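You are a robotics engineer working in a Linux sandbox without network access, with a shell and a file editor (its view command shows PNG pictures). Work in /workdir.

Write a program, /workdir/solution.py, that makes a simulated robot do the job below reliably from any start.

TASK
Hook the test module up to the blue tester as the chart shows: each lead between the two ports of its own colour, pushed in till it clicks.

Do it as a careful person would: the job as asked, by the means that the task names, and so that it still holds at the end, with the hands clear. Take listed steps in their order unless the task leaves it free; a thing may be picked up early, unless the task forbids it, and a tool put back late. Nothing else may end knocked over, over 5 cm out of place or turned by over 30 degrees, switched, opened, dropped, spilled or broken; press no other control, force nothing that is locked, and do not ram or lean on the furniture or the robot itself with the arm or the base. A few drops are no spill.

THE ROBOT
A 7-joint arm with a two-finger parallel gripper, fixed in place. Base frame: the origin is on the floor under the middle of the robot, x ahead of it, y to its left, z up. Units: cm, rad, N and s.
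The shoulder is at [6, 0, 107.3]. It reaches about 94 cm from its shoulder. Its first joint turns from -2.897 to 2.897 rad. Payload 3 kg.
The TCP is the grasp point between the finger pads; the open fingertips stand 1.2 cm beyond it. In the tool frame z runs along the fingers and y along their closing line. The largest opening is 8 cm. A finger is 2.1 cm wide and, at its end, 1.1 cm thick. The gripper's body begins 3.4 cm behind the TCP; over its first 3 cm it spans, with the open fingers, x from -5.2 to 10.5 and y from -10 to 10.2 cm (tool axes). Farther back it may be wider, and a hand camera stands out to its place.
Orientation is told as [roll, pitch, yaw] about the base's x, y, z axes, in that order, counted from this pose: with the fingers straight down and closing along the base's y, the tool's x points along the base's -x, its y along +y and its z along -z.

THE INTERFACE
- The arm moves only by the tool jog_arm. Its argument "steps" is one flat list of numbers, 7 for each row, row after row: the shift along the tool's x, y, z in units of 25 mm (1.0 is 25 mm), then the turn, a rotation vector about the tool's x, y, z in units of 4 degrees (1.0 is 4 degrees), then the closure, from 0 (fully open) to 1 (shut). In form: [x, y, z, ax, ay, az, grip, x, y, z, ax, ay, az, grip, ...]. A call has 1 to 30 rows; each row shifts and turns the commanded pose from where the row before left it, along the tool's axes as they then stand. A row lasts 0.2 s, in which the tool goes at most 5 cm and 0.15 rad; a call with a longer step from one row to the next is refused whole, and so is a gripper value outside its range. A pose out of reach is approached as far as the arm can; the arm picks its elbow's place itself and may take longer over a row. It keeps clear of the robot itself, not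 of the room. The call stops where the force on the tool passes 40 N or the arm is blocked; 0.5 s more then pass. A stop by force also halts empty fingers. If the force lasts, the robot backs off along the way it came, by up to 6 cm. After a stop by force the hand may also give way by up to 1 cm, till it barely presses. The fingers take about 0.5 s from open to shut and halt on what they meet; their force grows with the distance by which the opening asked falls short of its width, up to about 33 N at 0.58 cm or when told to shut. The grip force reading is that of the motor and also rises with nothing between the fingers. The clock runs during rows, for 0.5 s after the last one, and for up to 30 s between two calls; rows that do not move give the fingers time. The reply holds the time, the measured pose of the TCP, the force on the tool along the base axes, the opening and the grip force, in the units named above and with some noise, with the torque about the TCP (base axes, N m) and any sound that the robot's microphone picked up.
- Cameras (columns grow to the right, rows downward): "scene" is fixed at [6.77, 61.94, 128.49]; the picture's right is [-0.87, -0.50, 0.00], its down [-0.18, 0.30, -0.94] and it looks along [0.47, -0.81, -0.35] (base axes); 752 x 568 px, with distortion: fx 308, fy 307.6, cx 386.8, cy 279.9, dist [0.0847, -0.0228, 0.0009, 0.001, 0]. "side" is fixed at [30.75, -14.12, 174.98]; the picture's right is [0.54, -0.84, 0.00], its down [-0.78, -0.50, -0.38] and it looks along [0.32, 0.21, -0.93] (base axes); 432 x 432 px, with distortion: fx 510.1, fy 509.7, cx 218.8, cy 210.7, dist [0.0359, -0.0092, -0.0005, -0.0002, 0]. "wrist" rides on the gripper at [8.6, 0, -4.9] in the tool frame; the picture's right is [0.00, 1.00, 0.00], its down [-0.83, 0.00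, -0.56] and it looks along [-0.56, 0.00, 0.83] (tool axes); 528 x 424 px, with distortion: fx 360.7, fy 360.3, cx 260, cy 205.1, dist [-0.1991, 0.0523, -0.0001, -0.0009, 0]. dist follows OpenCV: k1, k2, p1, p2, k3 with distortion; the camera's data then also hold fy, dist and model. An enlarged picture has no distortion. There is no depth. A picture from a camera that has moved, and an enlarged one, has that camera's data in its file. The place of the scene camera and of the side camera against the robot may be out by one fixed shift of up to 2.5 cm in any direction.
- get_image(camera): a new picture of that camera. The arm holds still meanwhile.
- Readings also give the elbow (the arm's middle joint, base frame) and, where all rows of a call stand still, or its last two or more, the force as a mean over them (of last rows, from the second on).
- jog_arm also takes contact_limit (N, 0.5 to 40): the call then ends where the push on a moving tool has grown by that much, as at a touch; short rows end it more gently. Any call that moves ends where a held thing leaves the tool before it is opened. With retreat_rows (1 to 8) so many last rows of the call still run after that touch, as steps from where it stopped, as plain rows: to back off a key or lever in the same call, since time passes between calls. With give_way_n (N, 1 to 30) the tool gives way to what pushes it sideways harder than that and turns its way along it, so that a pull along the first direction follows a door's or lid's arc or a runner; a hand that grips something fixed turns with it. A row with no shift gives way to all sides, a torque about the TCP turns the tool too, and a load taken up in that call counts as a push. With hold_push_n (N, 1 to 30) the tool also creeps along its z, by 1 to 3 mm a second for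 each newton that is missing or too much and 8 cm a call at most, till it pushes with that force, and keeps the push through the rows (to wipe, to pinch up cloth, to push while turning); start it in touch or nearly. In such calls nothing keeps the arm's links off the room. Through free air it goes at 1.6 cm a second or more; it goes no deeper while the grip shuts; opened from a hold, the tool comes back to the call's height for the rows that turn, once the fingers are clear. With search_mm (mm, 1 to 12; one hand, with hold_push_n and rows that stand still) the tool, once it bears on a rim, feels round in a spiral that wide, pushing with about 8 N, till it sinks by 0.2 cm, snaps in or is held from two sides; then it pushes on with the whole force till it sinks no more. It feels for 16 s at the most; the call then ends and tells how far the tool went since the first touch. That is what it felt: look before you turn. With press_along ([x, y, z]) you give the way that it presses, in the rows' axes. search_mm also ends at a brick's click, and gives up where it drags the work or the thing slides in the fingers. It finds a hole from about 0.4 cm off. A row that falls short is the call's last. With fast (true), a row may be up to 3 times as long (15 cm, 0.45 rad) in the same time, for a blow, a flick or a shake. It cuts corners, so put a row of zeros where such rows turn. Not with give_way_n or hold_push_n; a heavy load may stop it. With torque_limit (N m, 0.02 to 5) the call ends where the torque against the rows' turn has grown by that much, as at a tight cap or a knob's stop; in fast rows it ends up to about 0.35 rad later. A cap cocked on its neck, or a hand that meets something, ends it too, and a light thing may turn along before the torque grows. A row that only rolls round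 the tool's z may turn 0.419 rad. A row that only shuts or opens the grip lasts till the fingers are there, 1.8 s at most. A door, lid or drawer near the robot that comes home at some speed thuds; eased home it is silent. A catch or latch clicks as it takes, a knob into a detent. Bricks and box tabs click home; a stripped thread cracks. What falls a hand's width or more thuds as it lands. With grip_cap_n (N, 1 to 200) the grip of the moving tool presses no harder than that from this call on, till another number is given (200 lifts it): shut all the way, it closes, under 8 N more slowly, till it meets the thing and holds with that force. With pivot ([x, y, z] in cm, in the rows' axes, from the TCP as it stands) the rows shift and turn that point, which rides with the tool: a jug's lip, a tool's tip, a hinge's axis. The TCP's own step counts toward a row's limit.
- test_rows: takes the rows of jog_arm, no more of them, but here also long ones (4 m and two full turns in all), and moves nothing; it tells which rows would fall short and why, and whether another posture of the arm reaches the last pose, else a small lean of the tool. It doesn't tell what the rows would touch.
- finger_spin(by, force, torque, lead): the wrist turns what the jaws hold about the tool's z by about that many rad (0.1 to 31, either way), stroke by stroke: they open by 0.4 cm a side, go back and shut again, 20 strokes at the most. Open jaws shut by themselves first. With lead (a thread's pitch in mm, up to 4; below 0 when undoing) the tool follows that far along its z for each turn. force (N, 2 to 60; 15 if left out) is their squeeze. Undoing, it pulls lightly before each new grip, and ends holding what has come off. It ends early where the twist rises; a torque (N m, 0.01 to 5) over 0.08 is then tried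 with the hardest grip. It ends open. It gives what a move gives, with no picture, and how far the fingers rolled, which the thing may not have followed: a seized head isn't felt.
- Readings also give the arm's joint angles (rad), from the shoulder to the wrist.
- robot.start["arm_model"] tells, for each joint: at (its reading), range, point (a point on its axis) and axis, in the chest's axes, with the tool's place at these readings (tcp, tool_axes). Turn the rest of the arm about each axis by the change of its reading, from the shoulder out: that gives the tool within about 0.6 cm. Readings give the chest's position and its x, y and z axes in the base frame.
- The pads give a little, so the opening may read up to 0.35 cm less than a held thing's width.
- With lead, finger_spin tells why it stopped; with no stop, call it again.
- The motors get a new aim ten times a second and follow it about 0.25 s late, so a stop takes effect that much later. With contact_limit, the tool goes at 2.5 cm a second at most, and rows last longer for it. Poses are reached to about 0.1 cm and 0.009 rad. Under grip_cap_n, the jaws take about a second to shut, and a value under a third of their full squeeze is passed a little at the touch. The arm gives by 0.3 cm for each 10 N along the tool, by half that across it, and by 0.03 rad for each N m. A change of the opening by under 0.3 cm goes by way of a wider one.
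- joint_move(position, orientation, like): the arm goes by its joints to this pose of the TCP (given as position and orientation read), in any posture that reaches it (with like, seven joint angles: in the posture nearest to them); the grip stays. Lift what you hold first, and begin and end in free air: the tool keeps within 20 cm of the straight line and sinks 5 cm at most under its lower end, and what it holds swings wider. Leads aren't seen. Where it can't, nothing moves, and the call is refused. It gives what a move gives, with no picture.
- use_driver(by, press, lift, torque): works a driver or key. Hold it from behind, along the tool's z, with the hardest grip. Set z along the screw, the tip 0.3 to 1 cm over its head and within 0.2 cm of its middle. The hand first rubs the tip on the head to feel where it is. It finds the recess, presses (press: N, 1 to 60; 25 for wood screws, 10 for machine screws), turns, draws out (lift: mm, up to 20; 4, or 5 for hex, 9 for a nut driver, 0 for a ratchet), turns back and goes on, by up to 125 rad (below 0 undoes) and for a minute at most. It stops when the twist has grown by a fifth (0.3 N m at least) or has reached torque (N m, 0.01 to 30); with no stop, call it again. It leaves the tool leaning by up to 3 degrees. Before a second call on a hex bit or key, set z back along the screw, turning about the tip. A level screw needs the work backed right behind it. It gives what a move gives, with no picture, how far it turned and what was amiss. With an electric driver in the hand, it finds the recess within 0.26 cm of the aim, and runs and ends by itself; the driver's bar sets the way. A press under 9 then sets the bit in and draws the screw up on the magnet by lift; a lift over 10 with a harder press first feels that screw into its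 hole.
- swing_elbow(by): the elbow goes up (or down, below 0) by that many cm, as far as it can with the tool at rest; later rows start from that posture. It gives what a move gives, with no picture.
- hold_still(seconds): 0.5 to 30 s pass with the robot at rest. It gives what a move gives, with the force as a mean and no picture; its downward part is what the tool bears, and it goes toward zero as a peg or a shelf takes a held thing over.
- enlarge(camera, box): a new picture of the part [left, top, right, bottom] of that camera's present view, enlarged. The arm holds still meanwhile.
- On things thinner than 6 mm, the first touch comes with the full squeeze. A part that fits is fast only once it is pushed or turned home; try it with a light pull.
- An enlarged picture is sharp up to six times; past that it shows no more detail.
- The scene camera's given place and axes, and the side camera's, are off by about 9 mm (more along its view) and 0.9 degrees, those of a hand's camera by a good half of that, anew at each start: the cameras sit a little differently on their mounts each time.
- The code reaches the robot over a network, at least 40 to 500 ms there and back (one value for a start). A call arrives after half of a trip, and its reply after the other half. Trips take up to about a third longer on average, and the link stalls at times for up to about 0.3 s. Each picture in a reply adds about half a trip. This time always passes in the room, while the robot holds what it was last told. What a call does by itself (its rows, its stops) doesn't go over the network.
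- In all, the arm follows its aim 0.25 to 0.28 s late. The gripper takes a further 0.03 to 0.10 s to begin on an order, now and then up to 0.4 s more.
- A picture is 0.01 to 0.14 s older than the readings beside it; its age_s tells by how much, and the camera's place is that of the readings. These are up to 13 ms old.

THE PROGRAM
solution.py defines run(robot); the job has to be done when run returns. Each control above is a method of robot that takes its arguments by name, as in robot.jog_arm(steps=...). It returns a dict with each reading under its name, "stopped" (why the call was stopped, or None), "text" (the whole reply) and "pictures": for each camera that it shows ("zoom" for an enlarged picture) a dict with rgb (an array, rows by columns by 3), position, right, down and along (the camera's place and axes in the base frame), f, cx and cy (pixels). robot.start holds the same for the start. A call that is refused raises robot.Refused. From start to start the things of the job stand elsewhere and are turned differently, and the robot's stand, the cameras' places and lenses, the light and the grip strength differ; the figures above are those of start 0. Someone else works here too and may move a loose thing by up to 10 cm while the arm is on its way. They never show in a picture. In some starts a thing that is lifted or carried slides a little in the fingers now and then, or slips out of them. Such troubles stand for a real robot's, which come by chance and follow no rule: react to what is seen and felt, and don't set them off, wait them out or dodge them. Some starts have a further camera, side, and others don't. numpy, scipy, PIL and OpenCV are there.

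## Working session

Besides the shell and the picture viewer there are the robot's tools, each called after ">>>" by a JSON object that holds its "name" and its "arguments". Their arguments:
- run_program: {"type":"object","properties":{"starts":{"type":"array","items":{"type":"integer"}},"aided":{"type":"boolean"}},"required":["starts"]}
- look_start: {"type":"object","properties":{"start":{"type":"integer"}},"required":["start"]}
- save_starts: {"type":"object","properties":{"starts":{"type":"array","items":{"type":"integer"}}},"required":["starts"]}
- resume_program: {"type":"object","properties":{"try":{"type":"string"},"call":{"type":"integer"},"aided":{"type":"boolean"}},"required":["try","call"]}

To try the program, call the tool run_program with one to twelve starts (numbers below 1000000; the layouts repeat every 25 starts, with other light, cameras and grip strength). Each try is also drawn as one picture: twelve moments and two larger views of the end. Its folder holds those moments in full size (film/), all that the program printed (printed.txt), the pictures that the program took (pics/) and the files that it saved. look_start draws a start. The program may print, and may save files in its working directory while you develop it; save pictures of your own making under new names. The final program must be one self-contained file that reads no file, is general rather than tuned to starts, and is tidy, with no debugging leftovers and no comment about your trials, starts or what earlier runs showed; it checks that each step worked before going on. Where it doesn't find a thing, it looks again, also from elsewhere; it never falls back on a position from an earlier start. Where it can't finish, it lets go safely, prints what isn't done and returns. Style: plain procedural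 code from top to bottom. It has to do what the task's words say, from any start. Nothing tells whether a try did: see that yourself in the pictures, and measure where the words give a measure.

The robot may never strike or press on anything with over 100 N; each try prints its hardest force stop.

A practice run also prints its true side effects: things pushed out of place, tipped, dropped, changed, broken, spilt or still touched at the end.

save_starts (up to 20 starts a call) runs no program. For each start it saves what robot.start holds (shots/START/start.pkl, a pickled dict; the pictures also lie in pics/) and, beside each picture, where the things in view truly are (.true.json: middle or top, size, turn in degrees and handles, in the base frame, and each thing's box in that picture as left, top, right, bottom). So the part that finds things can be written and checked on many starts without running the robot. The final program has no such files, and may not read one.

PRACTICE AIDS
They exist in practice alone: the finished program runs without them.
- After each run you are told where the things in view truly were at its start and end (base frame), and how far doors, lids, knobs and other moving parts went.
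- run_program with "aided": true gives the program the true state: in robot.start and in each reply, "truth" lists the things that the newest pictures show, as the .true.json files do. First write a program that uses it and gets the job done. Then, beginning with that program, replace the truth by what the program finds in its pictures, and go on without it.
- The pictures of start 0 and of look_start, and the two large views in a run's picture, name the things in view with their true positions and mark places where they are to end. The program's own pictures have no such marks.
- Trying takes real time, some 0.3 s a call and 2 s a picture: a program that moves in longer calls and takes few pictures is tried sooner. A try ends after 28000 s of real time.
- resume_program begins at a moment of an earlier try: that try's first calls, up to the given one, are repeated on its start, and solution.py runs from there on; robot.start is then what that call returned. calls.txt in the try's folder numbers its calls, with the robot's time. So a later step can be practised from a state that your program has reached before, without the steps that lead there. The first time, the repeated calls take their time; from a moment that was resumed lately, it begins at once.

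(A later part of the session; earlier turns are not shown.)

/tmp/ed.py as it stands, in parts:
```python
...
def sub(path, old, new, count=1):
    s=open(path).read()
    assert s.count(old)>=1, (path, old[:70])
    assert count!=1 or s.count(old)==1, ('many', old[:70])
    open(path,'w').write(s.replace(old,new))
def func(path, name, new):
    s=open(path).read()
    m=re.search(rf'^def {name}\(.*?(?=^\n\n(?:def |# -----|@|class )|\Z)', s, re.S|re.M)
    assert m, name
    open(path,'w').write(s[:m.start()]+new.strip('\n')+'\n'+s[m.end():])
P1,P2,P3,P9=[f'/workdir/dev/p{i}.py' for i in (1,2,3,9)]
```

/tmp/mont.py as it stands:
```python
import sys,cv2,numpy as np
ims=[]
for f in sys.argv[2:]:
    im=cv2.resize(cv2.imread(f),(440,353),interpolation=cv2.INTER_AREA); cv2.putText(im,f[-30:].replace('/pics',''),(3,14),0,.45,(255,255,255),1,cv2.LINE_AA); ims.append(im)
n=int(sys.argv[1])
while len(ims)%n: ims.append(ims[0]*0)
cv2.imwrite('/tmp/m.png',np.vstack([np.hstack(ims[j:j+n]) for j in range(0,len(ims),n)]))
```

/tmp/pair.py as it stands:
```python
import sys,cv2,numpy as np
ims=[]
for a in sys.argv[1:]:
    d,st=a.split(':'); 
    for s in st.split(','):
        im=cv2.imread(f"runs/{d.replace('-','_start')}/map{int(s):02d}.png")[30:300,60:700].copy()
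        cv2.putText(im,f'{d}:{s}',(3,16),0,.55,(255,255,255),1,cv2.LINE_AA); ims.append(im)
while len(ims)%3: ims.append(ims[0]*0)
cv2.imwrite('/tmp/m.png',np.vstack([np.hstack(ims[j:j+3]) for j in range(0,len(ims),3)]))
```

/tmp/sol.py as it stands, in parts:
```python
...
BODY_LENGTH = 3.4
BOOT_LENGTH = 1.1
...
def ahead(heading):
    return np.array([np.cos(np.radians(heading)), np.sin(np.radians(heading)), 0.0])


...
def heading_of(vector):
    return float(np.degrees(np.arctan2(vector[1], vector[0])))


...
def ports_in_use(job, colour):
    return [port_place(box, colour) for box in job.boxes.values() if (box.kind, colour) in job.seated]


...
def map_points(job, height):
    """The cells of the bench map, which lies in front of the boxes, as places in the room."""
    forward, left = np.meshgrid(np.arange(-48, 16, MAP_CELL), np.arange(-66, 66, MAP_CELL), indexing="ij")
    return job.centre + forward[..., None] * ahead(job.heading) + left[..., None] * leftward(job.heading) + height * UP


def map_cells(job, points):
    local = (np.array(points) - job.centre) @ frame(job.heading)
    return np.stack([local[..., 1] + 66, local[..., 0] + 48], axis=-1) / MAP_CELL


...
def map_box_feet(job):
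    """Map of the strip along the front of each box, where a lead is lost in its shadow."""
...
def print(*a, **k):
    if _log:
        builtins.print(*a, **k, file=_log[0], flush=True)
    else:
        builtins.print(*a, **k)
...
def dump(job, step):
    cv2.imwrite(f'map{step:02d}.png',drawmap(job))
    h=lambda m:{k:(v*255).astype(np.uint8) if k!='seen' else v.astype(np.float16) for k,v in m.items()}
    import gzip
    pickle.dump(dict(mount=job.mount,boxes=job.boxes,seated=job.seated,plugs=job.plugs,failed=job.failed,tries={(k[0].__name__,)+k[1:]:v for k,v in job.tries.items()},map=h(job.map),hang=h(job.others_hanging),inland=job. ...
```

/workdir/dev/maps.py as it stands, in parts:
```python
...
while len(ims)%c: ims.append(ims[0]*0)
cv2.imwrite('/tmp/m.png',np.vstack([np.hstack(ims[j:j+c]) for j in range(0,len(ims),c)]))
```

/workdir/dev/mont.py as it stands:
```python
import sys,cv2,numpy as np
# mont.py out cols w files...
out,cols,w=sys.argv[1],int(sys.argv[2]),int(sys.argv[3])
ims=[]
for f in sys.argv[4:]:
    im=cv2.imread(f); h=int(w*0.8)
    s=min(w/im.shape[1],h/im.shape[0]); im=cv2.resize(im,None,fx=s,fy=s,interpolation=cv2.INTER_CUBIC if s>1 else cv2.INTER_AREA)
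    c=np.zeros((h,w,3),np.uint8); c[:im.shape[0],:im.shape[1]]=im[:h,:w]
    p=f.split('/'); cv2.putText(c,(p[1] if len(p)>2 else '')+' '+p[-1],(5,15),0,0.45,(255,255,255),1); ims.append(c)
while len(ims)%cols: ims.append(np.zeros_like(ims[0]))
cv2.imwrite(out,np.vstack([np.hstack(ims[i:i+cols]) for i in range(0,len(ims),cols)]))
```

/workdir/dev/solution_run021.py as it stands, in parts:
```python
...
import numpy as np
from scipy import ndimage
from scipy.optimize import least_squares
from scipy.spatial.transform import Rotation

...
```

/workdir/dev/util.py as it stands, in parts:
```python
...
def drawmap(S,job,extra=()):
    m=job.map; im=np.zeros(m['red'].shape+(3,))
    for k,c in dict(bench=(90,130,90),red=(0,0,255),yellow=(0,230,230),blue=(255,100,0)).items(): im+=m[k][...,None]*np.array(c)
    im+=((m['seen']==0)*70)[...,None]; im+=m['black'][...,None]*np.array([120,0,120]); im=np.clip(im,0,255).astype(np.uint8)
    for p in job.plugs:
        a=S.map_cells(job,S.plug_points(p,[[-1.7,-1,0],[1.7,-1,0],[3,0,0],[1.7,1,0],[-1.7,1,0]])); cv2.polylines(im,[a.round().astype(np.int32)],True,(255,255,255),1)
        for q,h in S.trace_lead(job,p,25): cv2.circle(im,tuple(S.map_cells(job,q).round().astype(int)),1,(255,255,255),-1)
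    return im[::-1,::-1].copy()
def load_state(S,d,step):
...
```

```bash
cd /workdir; cp /tmp/ed.py /tmp/g.py /tmp/pair.py /tmp/mont.py /tmp/rests.py /tmp/drags.py dev/; cat > /tmp/e1.py <<'E'
import sys; sys.path.insert(0,'/tmp')
from ed import *
sub(P1,"from scipy import ndimage\nfrom scipy.optimize import least_squares\n","from scipy import ndimage, sparse\nfrom scipy.optimize import least_squares\nfrom scipy.sparse.csgraph import dijkstra\n")
func(P2,'trace_lead','''
def cheapest_path(costs, start, goal):
    """The (column, row) cells on the cheapest way across a grid of costs."""
    flat, width = costs.ravel(), costs.shape[1]
    steps = {1: 1.0, width - 1: 1.4, width: 1.0, width + 1: 1.4}
    graph = sparse.diags([(flat[:-step] + flat[step:]) * length for step, length in steps.items()], list(steps))
    first, last = (np.ravel_multi_index(np.round(cell[::-1]).astype(int), costs.shape, mode="clip") for cell in (start, goal))
    onward = dijkstra(graph.tocsr(), directed=False, indices=last, return_predecessors=True)[1]
    path = [first]
    while path[-1] != last:
        path.append(onward[path[-1]])
    return np.stack(np.unravel_index(path, costs.shape)[::-1], axis=1)


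def boot_end(plug):
    return plug.middle - (BODY_LENGTH / 2 + BOOT_LENGTH) * ahead(plug.heading)


def trace_lead(job, plug):
    """Places one cm apart along the lead, from a plug's boot on, each with the lead's heading there.

    The lead is taken to run to its other end along its own colour or, failing that, where it may be hidden.
    """
    points = map_points(job, plug.middle[2] - job.bench)[::2, ::2]
    own = cv2.GaussianBlur(job.map[plug.colour], (0, 0), 1.0)[::2, ::2]
    hidden = np.maximum(1.0 - job.map["bench"], map_box_feet(job))[::2, ::2]
    anchors = ports_in_use(job, plug.colour)
    for anchor in anchors:
        hidden[np.linalg.norm(points - anchor, axis=2) < 14.0] = 1.0
    ends = anchors + [boot_end(other) for other in job.plugs if other.colour == plug.colour and other is not plug]
    start = boot_end(plug) - 0.3 * ahead(plug.heading)
    cells = cheapest_path(1.0 / (0.02 + own ** 2 + 0.04 * hidden), *map_cells(job, [start, (ends + [job.centre])[0]]) / 2)
    line = ndimage.gaussian_filter1d(points[cells[:, 1], cells[:, 0]], 2.0, axis=0, mode="nearest")
    line = np.vstack([boot_end(plug), line])
    along = np.r_[0.0, np.cumsum(np.linalg.norm(np.diff(line, axis=0), axis=1))]
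    places = np.stack([np.interp(np.arange(0.0, np.clip(along[-1], 2.0, 45.0)), along, part) for part in line.T], axis=1)
    return [(place, heading_of(way)) for place, way in zip(places, np.gradient(places, axis=0))]
''')
E
python /tmp/e1.py; dev/build.sh; cat > /tmp/tr.py <<'E'
import sys,glob,re,pickle,gzip,time; sys.path.insert(0,'dev'); sys.path.insert(0,'/tmp')
from util import *; import sol as S; from sol import *
from multiprocessing import Pool
S.size_up_plugs=lambda job:None
def one(f):
    d,step=f[:-15],int(f[-9:-7]); job=load_state(S,d,step); out=[]
    for p in job.plugs:
        old=np.array([q for q,_ in p.lead]); new=np.array([q for q,_ in trace_lead(job,p)])
        n=min(len(old),len(new),30)
        dist=np.linalg.norm((new[:n,None]-old[None])[...,:2],axis=2).min(1)
        out.append((f[5:8]+'-'+f[14:17]+':'+f[-9:-7],p.port,len(old),len(new),dist.max(),np.median(dist)))
    return out
t=time.time()
with Pool(2) as P: R=sum(P.map(one,sorted(glob.glob('runs/019_start*/state*')+glob.glob('runs/02[01]_start*/state*'))),[])
pickle.dump(R,open('/tmp/tr.pkl','wb'))
print(time.time()-t,len(R),np.percentile([r[4] for r in R],[50,90,95,99]),np.percentile([r[5] for r in R],[50,90,99]))
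print(' '.join(f"{r[0]}{r[1][0][0]}{r[1][1][:3]}({r[2]},{r[3]},{r[4]:.0f})" for r in R if r[4]>1.5 or r[3]<28))
E
python /tmp/tr.py
```

```text
66.30834078788757 3243 [0.14757648 0.21467734 0.30859583 0.68468811] [0.06553709 0.1055669  0.17093821]
019-313:07tblu(39,29,5) 019-313:08tblu(45,29,4) 019-313:09tblu(40,29,4) 019-313:10tblu(40,29,4) 019-313:11tblu(40,29,4) 019-313:12tblu(40,29,4) 019-313:13tblu(40,29,4) 019-313:14tblu(40,29,4) 019-313:15tblu(45,29,4) 019-314:14mbla(12,32,10) 020-401:14tbla(8,45,2) 020-401:17tblu(9,35,6) 020-401:18tblu(10,34,7) 020-401:19tblu(9,34,6) 020-401:20tblu(9,35,6) 020-401:21tblu(10,35,7) 020-410:14mred(23,26,0) 020-410:15mred(23,26,0) 020-410:16mred(23,26,0) 020-410:17mred(23,26,0) 020-410:18tbla(3,45,2) 020-410:18mred(23,26,0) 020-410:19mred(23,26,0) 020-410:20mred(23,26,0) 020-410:21mred(23,26,0) 020-410:22mred(23,26,0) 020-410:23mred(23,26,0) 020-410:24mred(23,26,0) 020-410:25mred(23,26,0) 020-410:26mred(23,26,0) 020-410:27mred(23,26,0) 020-410:28mred(23,26,0) 020-410:29mred(23,26,0) 020-410:30mred(24,27,0) 020-410:31mred(24,26,0) 020-410:32mred(23,26,0) 020-410:33mred(23,26,0) 020-410:34mred(23,26,0) 020-410:35mred(23,26,0) 020-410:36mred(23,26,0) 020-410:37mred(23,26,0) 020-410:38mred(23,26,0) 020-410:39mred(23,26,0) 020-410:40mred(23,26,0) 020-410:41mred(23,26,0) 020-410:42mred(23,26,0) 020-410:43mred(23,26,0) 021-510:10tblu(37,40,2) 021-513:10tyel(30,25,0) 021-513:10myel(30,25,0) 021-513:11tyel(29,24,0) 021-513:11myel(30,24,0) 021-513:12tyel(29,24,0) 021-513:12myel(30,24,0) 021-513:13tyel(19,14,0) 021-513:13myel(19,14,0) 021-513:14tyel(19,14,0) 021-513:14myel(19,14,0) 021-513:15tyel(18,14,0) 021-513:15myel(19,13,0) 021-513:16tyel(18,13,0) 021-513:16myel(19,13,0) 021-513:17tyel(18,13,0) 021-513:17myel(19,13,0) 021-513:18tyel(18,13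,0) 021-513:18myel(18,13,0) 021-513:19tyel(18,13,0) 021-513:19myel(18,13,0) 021-513:20tyel(19,14,0) 021-513:20myel(20,14,0) 021-515:12tblu(11,45,2) 021-515:13tblu(11,45,2) 021-515:14tblu(11,45,3) 021-516:09mred(40,45,5)
```

```bash
cd /workdir; cat > /tmp/tv.py <<'E'
import sys; sys.path.insert(0,'dev'); sys.path.insert(0,'/tmp')
from util import *; import sol as S; from sol import *
S.size_up_plugs=lambda job:None
ims=[]
for a in sys.argv[1:]:
    d,step,who=a.split(':'); job=load_state(S,'runs/'+d.replace('-','_start'),int(step)); im=S.drawmap(job); H,W=job.map['red'].shape
    px=lambda p:(lambda a:(int(W-1-a[0]-60),int(H-1-a[1]-30)))(map_cells(job,p))
    for p in job.plugs:
        if p.port[0][0]+p.colour[:3]==who:
            for q,_ in p.lead: cv2.circle(im,px(q),3,(255,0,255),1)
            for q,_ in trace_lead(job,p): cv2.circle(im,px(q),1,(255,255,255),-1)
    im=im[30:300,60:700].copy(); cv2.putText(im,a,(3,16),0,.55,(255,255,255),1); ims.append(im)
while len(ims)%3: ims.append(ims[0]*0)
cv2.imwrite('/tmp/m.png',np.vstack([np.hstack(ims[j:j+3]) for j in range(0,len(ims),3)]))
E
python /tmp/tv.py 019-313:7:tblu 019-314:14:mbla 020-401:17:tblu 021-515:12:tblu 021-516:9:mred 021-510:10:tblu
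```

```text
(no output)
```

View /tmp/m.png

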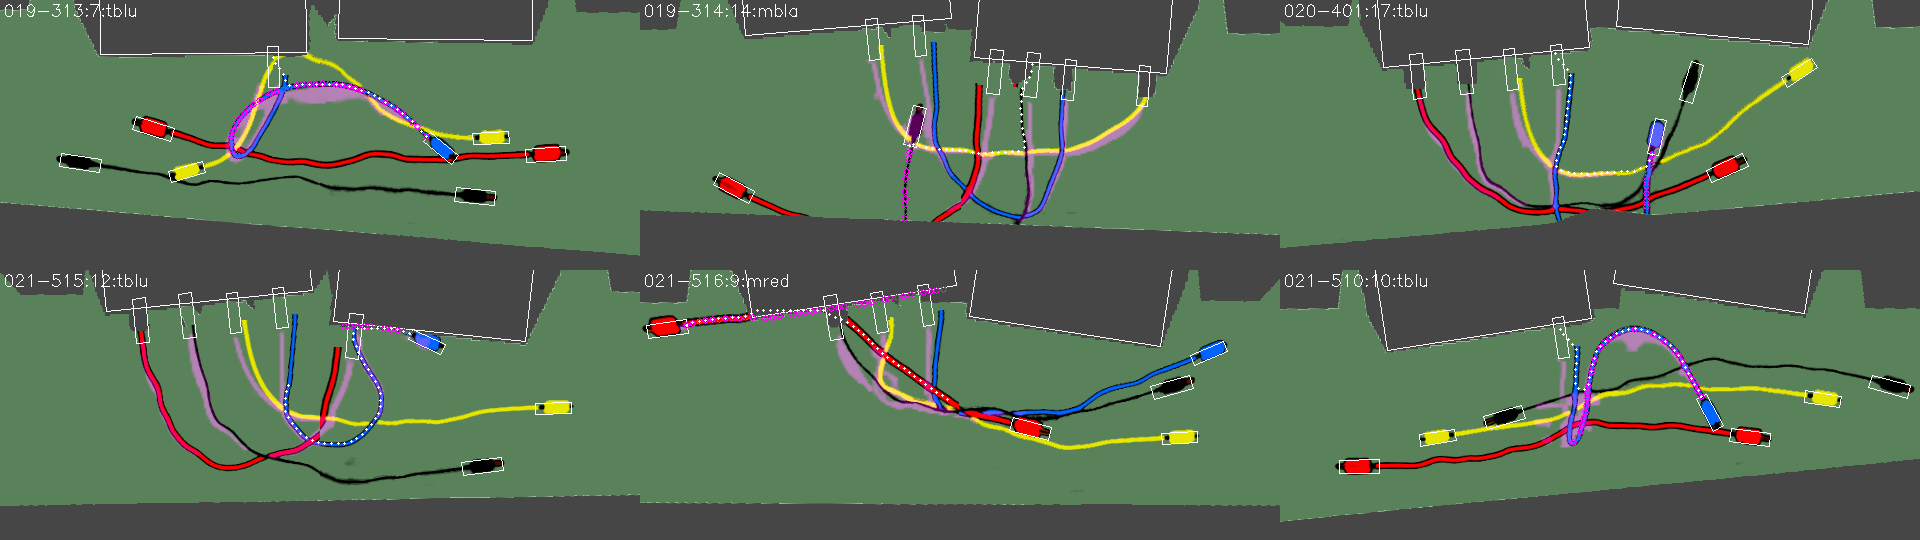

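```bash
cd /workdir; wc -l dev/p*.py dev/dbg.py; cat dev/build.sh; cat dev/p1.py
```

```text
   448 dev/p1.py
   424 dev/p1_run012.py
   435 dev/p1_run016.py
   438 dev/p1_run019.py
   447 dev/p1_run021.py
   355 dev/p2.py
   319 dev/p2_run012.py
   323 dev/p2_run016.py
   333 dev/p2_run019.py
   335 dev/p2_run021.py
   865 dev/p3.py
   549 dev/p3_old.py
   650 dev/p3_run012.py
   772 dev/p3_run016.py
   834 dev/p3_run019.py
   865 dev/p3_run021.py
    60 dev/p9.py
     9 dev/pair.py
    28 dev/dbg.py
  8489 total
#!/bin/bash
cd /workdir
if [ "$1" = final ]; then cat dev/p1.py dev/p2.py dev/p3.py dev/p9.py | grep -v '# DBG$' > solution.py
else cat dev/p1.py dev/p2.py dev/p3.py dev/p9.py dev/dbg.py > solution.py; fi
cp solution.py /tmp/sol.py; python -m py_compile solution.py && python -m pyflakes solution.py 2>/dev/null; rm -rf __pycache__
"""Hook the test module up to the tester: each lead between the two ports of its own colour.

Lengths are in cm, forces in N. A heading is an angle about the vertical in degrees; a tilt is
how far the fingers point ahead of straight down, away from the wrist camera.
"""
import collections
import functools
import itertools
from types import SimpleNamespace

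import cv2
import numpy as np
from scipy import ndimage, sparse
from scipy.optimize import least_squares
from scipy.sparse.csgraph import dijkstra
from scipy.spatial.transform import Rotation

UP = np.array([0.0, 0.0, 1.0])
SHOULDER = np.array([6.0, 0.0, 107.3])
FINGERS_DOWN = np.diag([-1.0, 1.0, -1.0])
COLOURS = ("red", "black", "yellow", "blue")
BENCH_GREEN = np.array([112.0, 138.0, 114.0])

# The two boxes, measured from the middle of their row of ports; ports by their offset to the left.
BOX_KINDS = {
    "module": dict(width=31.0, depth=13.0, height=8.8,
                   ports=dict(red=10.5, black=3.5, yellow=-3.5, blue=-10.5)),
    "tester": dict(width=29.0, depth=15.0, height=13.0,
                   ports=dict(red=11.2, black=5.6, blue=0.0, yellow=-11.2)),
}
PORT_HEIGHT = 4.8
DISC_RADIUS = 1.5

# A plug is an eight-sided body with a pin in front and a black boot behind.
BODY_LENGTH = 3.4
BOOT_LENGTH = 1.1
BODY_RADIUS = dict(red=1.0, black=1.0, yellow=0.85, blue=0.85)
PIN_LENGTH = dict(red=1.5, black=1.5, yellow=0.9, blue=0.9)
LEAD_RADIUS = dict(red=0.28, black=0.28, yellow=0.19, blue=0.19)
LEAD_LENGTH = 54.0

# The gripper's body, the camera and the wrist, outlined by edges along the tool's y: (x, z, half length).
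HAND_EDGES = ((-3.1, -3.4, 10.1), (0.0, -3.4, 10.1), (3.1, -3.4, 10.1), (0.0, -6.2, 11.0), (0.0, -9.0, 11.0),
              (-3.7, -3.7, 6.5), (-3.7, -5.3, 9.7), (-4.7, -5.0, 6.5), (-5.2, -5.0, 2.0), (-5.5, -6.4, 6.5),
              (-5.6, -9.0, 7.0), (-3.3, -9.0, 10.1), (3.7, -4.5, 5.0), (3.6, -5.9, 9.5), (3.8, -9.0, 9.5),
              (7.8, -4.0, 1.5), (9.6, -5.0, 1.5), (10.6, -6.4, 1.5), (10.9, -9.0, 1.5),
              (5.2, -10.5, 10.0), (5.2, -13.0, 10.0), (5.2, -15.5, 10.0), (-5.2, -12.0, 10.0), (0.0, -13.0, 11.0))

# Inner ports come first, so that no plug has to be carried round a lead that already hangs from a port.
PORT_ORDER = (("module", "blue"), ("module", "yellow"), ("module", "black"), ("module", "red"),
              ("tester", "red"), ("tester", "black"), ("tester", "blue"), ("tester", "yellow"))

# The fingertips stay this far above the bench, so that a lead beside a plug is not pinched with it.
TIP_GAP = 0.45
# A lead that runs along a box can be gripped once it lies this far from it.
GRIP_GAP = 7.8
# The hand is turned at this small tilt, where the wrist is well bent and its joints cannot flip over.
UPRIGHT = 8.0
HOVER_HEIGHT = 14.0
MAP_CELL = 0.15
MOST_MOVES = 44


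class GiveUp(Exception):
    """The job cannot be carried on."""


# ---------------------------------------------------------------- geometry

def ahead(heading):
    return np.array([np.cos(np.radians(heading)), np.sin(np.radians(heading)), 0.0])


def leftward(heading):
    return ahead(heading + 90.0)


def heading_of(vector):
    return float(np.degrees(np.arctan2(vector[1], vector[0])))


def wrap(angle):
    return (angle + 180.0) % 360.0 - 180.0


def frame(heading, rise=0.0):
    """Axes (ahead, left, up) of something with this heading whose nose is raised by `rise`."""
    (cos, level), (sin, steep) = np.cos(np.radians([heading, rise])), np.sin(np.radians([heading, rise]))
    return np.array([[cos * level, -sin, -cos * steep], [sin * level, cos, -sin * steep], [steep, 0.0, level]])


def hand_axes(heading, tilt, lean=0.0):
    """Tool axes; `lean` raises the hand's left end."""
    cos, sin = np.cos(np.radians(lean)), np.sin(np.radians(lean))
    return frame(heading) @ np.array([[1, 0, 0], [0, cos, -sin], [0, sin, cos]]) @ frame(0.0, tilt) @ FINGERS_DOWN


# ---------------------------------------------------------------- the arm

def take_reading(job, reply):
    job.reply = reply
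    job.tcp = np.array(reply["position"], float)
    job.axes = Rotation.from_euler("xyz", reply["orientation"]).as_matrix() @ FINGERS_DOWN
    job.joints = np.array(reply["joint angles"], float)
    job.snaps += sum(line.count("snap") + line.count("click")
                     for line in reply["text"].splitlines() if line.startswith("heard"))


def send_rows(job, rows, **options):
    """Run rows of jog_arm; returns False if they were stopped."""
    for first in range(0, len(rows), 30):
        steps = [float(value) for row in rows[first:first + 30] for value in row]
        take_reading(job, job.robot.jog_arm(steps=steps, **options))
        if job.reply["stopped"]:
            if not options or 'its limit' in job.reply['stopped']: print('  STOP', options, job.reply['stopped'][:150], job.tcp, job.joints)  # DBG
            job.aim = (job.tcp, job.axes)
            return False
    return True


def follow(job, poses, step=4.0, **options):
    """Move in straight lines through (position, axes) poses; returns whether the last was reached."""
    rows = []
    for position, axes in poses:
        shift = position - job.aim[0]
        turn = Rotation.from_matrix(job.aim[1].T @ axes).as_rotvec()
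        count = int(max(np.linalg.norm(shift) / step, np.linalg.norm(turn) / 0.12)) + 1
        for row in range(count):
            now = job.aim[1] @ Rotation.from_rotvec(turn * row / count).as_matrix()
            rows.append([*(now.T @ shift / count / 2.5), *(np.degrees(turn) / count / 4.0), job.grip])
        job.aim = (np.array(position, float), axes)
    if not send_rows(job, rows, **options):
        return False
    turn_left = Rotation.from_matrix(job.axes.T @ job.aim[1]).magnitude()
    if np.linalg.norm(job.aim[0] - job.tcp) > 1.2 or turn_left > 0.06:
        print('  SHORT', (job.aim[0]-job.tcp).round(1), round(turn_left,2), job.joints)  # DBG
        job.aim = (job.tcp, job.axes)
        return False
    return True


def go(job, position, axes, step=4.0, **options):
    return follow(job, [(position, axes)], step, **options)


def trim(job, position, axes, tolerance=0.06):
    """Take out the small error that is left between the measured pose and the wanted one."""
    for _ in range(3):
        turn_left = Rotation.from_matrix(job.axes.T @ axes).magnitude()
        if np.linalg.norm(position - job.tcp) < tolerance and turn_left < 0.012:
            return
        share = 0.75
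        turn = Rotation.from_matrix(job.axes.T @ axes).as_rotvec()
        job.aim = (position - share * (position - job.tcp),
                   axes @ Rotation.from_rotvec(-share * turn).as_matrix())
        go(job, position, axes)


def set_opening(job, width):
    job.grip = float(np.clip(1.0 - width / 8.0, 0.0, 1.0))
    send_rows(job, [[0, 0, 0, 0, 0, 0, job.grip]])


def arm_pose(job, joints):
    """TCP, tool axes and Jacobian that the arm's model gives for these joint angles."""
    model = job.robot.start["arm_model"]
    turn, shift, axes, points = np.eye(3), np.zeros(3), [], []
    for angle, rest, point, axis in zip(joints, model["at"], model["point"], model["axis"]):
        axes.append(turn @ axis)
        points.append(turn @ point + shift)
        joint = cv2.Rodrigues(np.array(axis) * (angle - rest))[0]
        shift = shift + turn @ (point - joint @ point)
        turn = turn @ joint
    tcp = turn @ model["tcp"] + shift
    jacobian = np.vstack([np.cross(axes, tcp - np.array(points)).T, 30.0 * np.array(axes).T])
    return tcp + job.robot.start["chest position"], turn @ np.array(model["tool_axes"]).T, jacobian


def bearing_of(position):
    """The heading of a place as seen from the shoulder."""
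    return heading_of(position - SHOULDER)


def wrist_angle(position, axes):
    """Roughly where the last joint stands in this pose, in degrees."""
    return wrap(bearing_of(position) - heading_of(axes[:, 1]) + 135.0) - 45.0


def posture_for(job, position, axes):
    """Joint angles with the elbow up that reach the pose with some room to spare, or None."""
    low, high = (np.array(job.robot.start["arm_model"]["range"]) + [0.1, -0.1]).T
    high[1], low[2], high[2], low[3] = 1.35, -1.3, 1.3, 0.62
    joints = np.array([np.radians(bearing_of(position)), 0.6, 0.0, 1.9, 0.0, 0.6, np.radians(wrist_angle(position, axes))])
    for _ in range(25):
        joints = np.clip(joints, low, high)
        tcp, tool, jacobian = arm_pose(job, joints)
        error = np.r_[position - tcp, 30.0 * cv2.Rodrigues(axes @ tool.T)[0].ravel()]
        if np.linalg.norm(error) < 0.1:
            return joints
        freedom = np.array([1.0, 1.0, 0.3, 1.0, 1.0, 1.0, 1.0])
        for _ in range(2):
            free = jacobian * freedom
            change = freedom * (free.T @ np.linalg.solve(free @ free.T + 0.5 * np.eye(6), error))
            freedom[((joints <= low) & (change < 0)) | ((joints >= high) & (change > 0))] = 0.0
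        joints = joints + change * min(1.0, 0.4 / (np.abs(change).max() + 1e-9))
    return None


def travel(job, position, axes):
    """Go to a pose high over the bench and leave the arm in its plain elbow-up posture."""
    joints = posture_for(job, position, axes)
    if joints is None:
        return False
    orientation = Rotation.from_matrix(axes @ FINGERS_DOWN).as_euler("xyz")
    try:
        take_reading(job, job.robot.joint_move(position=position.tolist(), orientation=orientation.tolist(),
                                               like=joints.tolist()))
    except job.robot.Refused:
        return go(job, position, axes)
    job.aim = (job.tcp, job.axes)
    if job.reply['stopped']: print('  TRAVEL STOP', job.reply['stopped'][:150], job.tcp, position.round(1))  # DBG
    return not job.reply["stopped"]


# ---------------------------------------------------------------- the wrist camera

def photograph(job):
    """A wrist picture, white-balanced on the green bench, with a map for each lead colour."""
    take_reading(job, job.robot.hold_still(seconds=0.6))
    view = develop(job.robot.get_image(camera="wrist")["pictures"]["wrist"])
    view.tcp, view.tool, view.opening = job.tcp, job.axes, job.reply["opening"]
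    return view


def develop(picture):
    rgb = cv2.GaussianBlur(picture["rgb"].astype(np.float32), (0, 0), 0.6)
    r, g, b = rgb.transpose(2, 0, 1)
    green = (g > 1.07 * r) & (g > 1.05 * b) & (b > 0.55 * g) & (r > 0.55 * g) & (g > 40)
    if green.mean() > 0.08:
        rgb = rgb * (BENCH_GREEN / np.median(rgb[green], axis=0)).astype(np.float32)
    r, g, b = rgb.transpose(2, 0, 1)
    total = r + g + b + 6.0
    greenness = (g - (r + b) / 2) / total
    chroma = (rgb.max(2) - rgb.min(2)) / total
    maps = dict(red=ramp((r - g) / total, 0.12, 0.32),
                yellow=ramp((np.minimum(r, g) - b) / total, 0.10, 0.22) * ramp((r - g) / total, 0.24, 0.16),
                blue=ramp((b - np.maximum(r, g)) / total, 0.03, 0.15),
                black=(ramp(greenness * total, 14, 7) * ramp(greenness, 0.068, 0.05)
                       * ramp(total, 470, 400) * ramp(chroma, 0.19, 0.13)))
    bench = ramp(greenness, 0.025, 0.05) * ramp(chroma, 0.2, 0.15) * (g > r) * (g > b)
    lens = np.array([[picture["f"], 0, picture["cx"]], [0, picture["fy"], picture["cy"]], [0, 0, 1.0]])
    return SimpleNamespace(rgb=rgb, maps=maps, bench=bench, lens=lens, dist=np.array(picture["dist"], float),
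                           place=np.array(picture["position"], float),
                           axes=np.stack([picture["right"], picture["down"], picture["along"]], axis=1))


def ramp(values, zero_at, one_at):
    return np.clip((values - zero_at) / (one_at - zero_at), 0.0, 1.0)


def camera_pose(view, mount):
    """Place and axes of the camera, corrected by how it really sits on its mount."""
    return view.place + view.axes @ mount[:3], view.axes @ cv2.Rodrigues(mount[3:6])[0]


def project(view, mount, points):
    place, axes = camera_pose(view, mount)
    local = (points - place) @ axes
    flat = local[..., :2] / np.maximum(local[..., 2:], 0.5)
    x, y = flat[..., 0], flat[..., 1]
    k1, k2, p1, p2, k3 = view.dist
    r2 = np.minimum(x * x + y * y, 2.0)
    radial = 1 + r2 * (k1 + r2 * (k2 + r2 * k3))
    column = x * radial + 2 * p1 * x * y + p2 * (r2 + 2 * x * x)
    row = y * radial + 2 * p2 * x * y + p1 * (r2 + 2 * y * y)
    return np.stack([column, row], axis=-1) * np.diag(view.lens)[:2] + view.lens[:2, 2]


def sight_lines(view, mount, pixels):
    place, axes = camera_pose(view, mount)
    flat = cv2.undistortPoints(np.array(pixels, float).reshape(-1, 1, 2), view.lens, view.dist)[:, 0]
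    return place, np.c_[flat, np.ones(len(flat))] @ axes.T


def look_at(job, target, heading, tilt, distance, mover=go):
    """Put the target in the middle of the picture from this distance and photograph it."""
    axes = hand_axes(heading, tilt)
    position = target - axes @ (job.camera_place + distance * job.camera_along)
    if posture_for(job, position, axes) is None or not mover(job, position, axes):
        return None
    return photograph(job)


# ---------------------------------------------------------------- finding the boxes

def find_discs(view):
    """The coloured rings round the ports, as (colour, middle pixel, long axis in pixels)."""
    discs = []
    rows, columns = view.bench.shape
    for colour in ("red", "yellow", "blue"):
        mask = view.maps[colour] > 0.5
        for outline in cv2.findContours(mask.astype(np.uint8), cv2.RETR_LIST, cv2.CHAIN_APPROX_NONE)[0]:
            moments = cv2.moments(outline)
            left, top, width, height = cv2.boundingRect(outline)
            is_hole = cv2.contourArea(outline, oriented=True) > 0
            if is_hole or moments["m00"] < 45 or min(left, top, columns - left - width, rows - top - height) < 2:
                continue
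            short, long = sorted(cv2.fitEllipse(outline)[1])
            misfit = abs(moments["m00"] / (np.pi / 4 * short * long) - 1)
            solidity = moments["m00"] / cv2.contourArea(cv2.convexHull(outline))
            if short < 0.35 * long or misfit > 0.04 or solidity < 1 - 1.1 / np.sqrt(moments["m00"]):
                continue
            middle = np.array([moments["m10"], moments["m01"]]) / moments["m00"]
            brightness = view.rgb[top:top + height, left:left + width].max(2)
            inner = view.rgb[round(middle[1]), round(middle[0])].max()
            if inner < 0.85 * np.median(brightness[mask[top:top + height, left:left + width]]):
                discs.append((colour, middle, long + 1.0))
    return discs


def port_place(box, colour):
    return box.middle + BOX_KINDS[box.kind]["ports"][colour] * leftward(box.heading)


def find_box(view, mount, kind):
    """A box from one picture: three rings on a level line with the spacing of its ports."""
    discs = find_discs(view)
    colours = ("red", "yellow", "blue")
    offsets = np.array([BOX_KINDS[kind]["ports"][colour] for colour in colours])
    best, best_misfit = None, 0.45
    for trio in itertools.product(*[[disc for disc in discs if disc[0] == colour] for colour in colours]):
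        place, lines = sight_lines(view, mount, [disc[1] for disc in trio])
        if lines[:, 2].max() > -0.1:
            continue
        unit_drop = lines / -lines[:, 2:]
        slope, middle = np.polyfit(offsets, unit_drop, 1)
        drop = 1 / np.linalg.norm(slope)
        misfit = drop * np.abs(unit_drop - middle - np.outer(offsets, slope)).max()
        radii = np.array([disc[2] for disc in trio]) * drop / -lines[:, 2] / view.lens[0, 0] / 2
        heading = heading_of(slope) - 90.0
        if misfit < best_misfit and abs(radii.mean() / DISC_RADIUS - 1) < 0.15 and middle @ ahead(heading) > 0:
            best = SimpleNamespace(kind=kind, middle=place + drop * middle, heading=heading)
            best_misfit = misfit
    return best


def disc_middle(view, mount, box, colour):
    """Where the middle of the area of a port's ring should lie in the picture."""
    turn = np.linspace(0, 2 * np.pi, 12, endpoint=False)[:, None]
    rim = port_place(box, colour) + DISC_RADIUS * (np.cos(turn) * leftward(box.heading) + np.sin(turn) * UP)
    pixels = project(view, mount, rim)
    following = np.roll(pixels, 1, axis=0)
    areas = pixels[:, 0] * following[:, 1] - pixels[:, 1] * following[:, 0]
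    return areas @ (pixels + following) / (3 * areas.sum())


def match_discs(job, view, reach):
    """Pair the rings in a picture with the ports that lie within `reach` of them."""
    matches = []
    for colour, middle, size in find_discs(view):
        for box in job.boxes.values():
            if np.linalg.norm(disc_middle(view, job.mount, box, colour) - middle) < size * reach / (2 * DISC_RADIUS):
                matches.append(SimpleNamespace(view=view, kind=box.kind, colour=colour, middle=middle))
    return matches


def adjust(job):
    """Fit the camera's mount and the boxes to the rings seen; returns the error left, in pixels."""
    kinds = list(job.boxes)

    def unpack(values):
        return {kind: SimpleNamespace(kind=kind, middle=part[:3], heading=part[3])
                for kind, part in zip(kinds, values[6:].reshape(-1, 4))}

    def errors(values):
        boxes = unpack(values)
        pixels = [disc_middle(match.view, values[:6], boxes[match.kind], match.colour) - match.middle
                  for match in job.matches]
        return np.r_[np.ravel(pixels), 0.3 * values[:3], 15.0 * values[3:6], 0.01 * (values[6:] - first[6:])]

    first = np.concatenate([job.mount] + [np.r_[box.middle, box.heading] for box in job.boxes.values()])
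    fit = least_squares(errors, first, loss="soft_l1", f_scale=0.4, x_scale="jac")
    job.mount, job.boxes = fit.x[:6], unpack(fit.x)
    return float(np.median(np.linalg.norm(fit.fun[:2 * len(job.matches)].reshape(-1, 2), axis=1)))


def spot_box(job, view, kind, tolerance=0.0):
    """Take a box's place from this picture unless it is known to within `tolerance`; returns whether it was taken."""
    found, known = find_box(view, job.mount, kind), job.boxes.get(kind)
    if found is None or known and all(np.linalg.norm(port_place(found, colour) - port_place(known, colour)) < tolerance
                                      for colour in COLOURS):
        return False
    if tolerance: print('  MOVED', kind, found, known)  # DBG
    job.boxes[kind] = found
    job.matches = [match for match in job.matches if match.kind != kind]
    return True


def search_boxes(job):
    """Look round from above until both boxes have been seen."""
    bearing = bearing_of(job.tcp)
    shoulder = np.r_[SHOULDER[:2], job.tcp[2]]
    for radius, rise, tilt in ((38.0, 0.0, 8.0), (46.0, -3.0, 16.0), (32.0, 8.0, 4.0)):
        for swing in (0, 25, -25, 50, -50, 80, -80):
            heading = bearing + swing
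            if job.boxes and swing:
                known = next(iter(job.boxes.values()))
                other = known.middle + leftward(known.heading) * (30.0 if known.kind == "tester" else -30.0)
                heading = bearing_of(other) + 0.2 * swing
            if not travel(job, shoulder + radius * ahead(heading) + rise * UP, hand_axes(heading, tilt)):
                continue
            view = photograph(job)
            for kind in BOX_KINDS.keys() - job.boxes.keys():
                spot_box(job, view, kind)
            if len(job.boxes) == 2:
                return
    raise GiveUp("the module and the tester were not both found")


def set_station(job):
    """The bench's height, and the place and heading of the two boxes taken together."""
    job.centre = np.mean([box.middle for box in job.boxes.values()], axis=0) - PORT_HEIGHT * UP
    job.heading = heading_of(sum(ahead(box.heading) for box in job.boxes.values()))
    job.bench = job.centre[2]


def measure_boxes(job, kinds):
    """Photograph the rows of ports from several sides to fix these boxes and the camera's mount."""
    def rings_seen(kind):
        return sum(match.kind == kind for match in job.matches)

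    near = ((0, 5, 36.0), (35, 18, 27.0), (-35, 18, 27.0), (0, 28, 22.0))
    for stations in (near, ((0, 0, 42.0), (20, 0, 32.0), (-20, 25, 25.0)), near):
        for kind in kinds:
            for swing, tilt, distance in stations:
                box = job.boxes[kind]
                view = look_at(job, box.middle + 2.0 * UP, box.heading + swing, tilt, distance,
                               travel if tilt < 10 else go)
                if view:
                    spot_box(job, view, kind, 2.5 if rings_seen(kind) else 0.0)
                    job.matches += match_discs(job, view, 3.0)
                    if job.matches:
                        adjust(job)
            go(job, job.tcp + 10.0 * UP, job.axes)
        print('DBG calib', [rings_seen(k) for k in BOX_KINDS], round(adjust(job), 3), [(b.middle.round(2), round(b.heading, 2)) for b in job.boxes.values()])  # DBG
        if min(map(rings_seen, kinds)) >= 7 and adjust(job) < 0.6:
            return
    raise GiveUp("the ports could not be measured")
```

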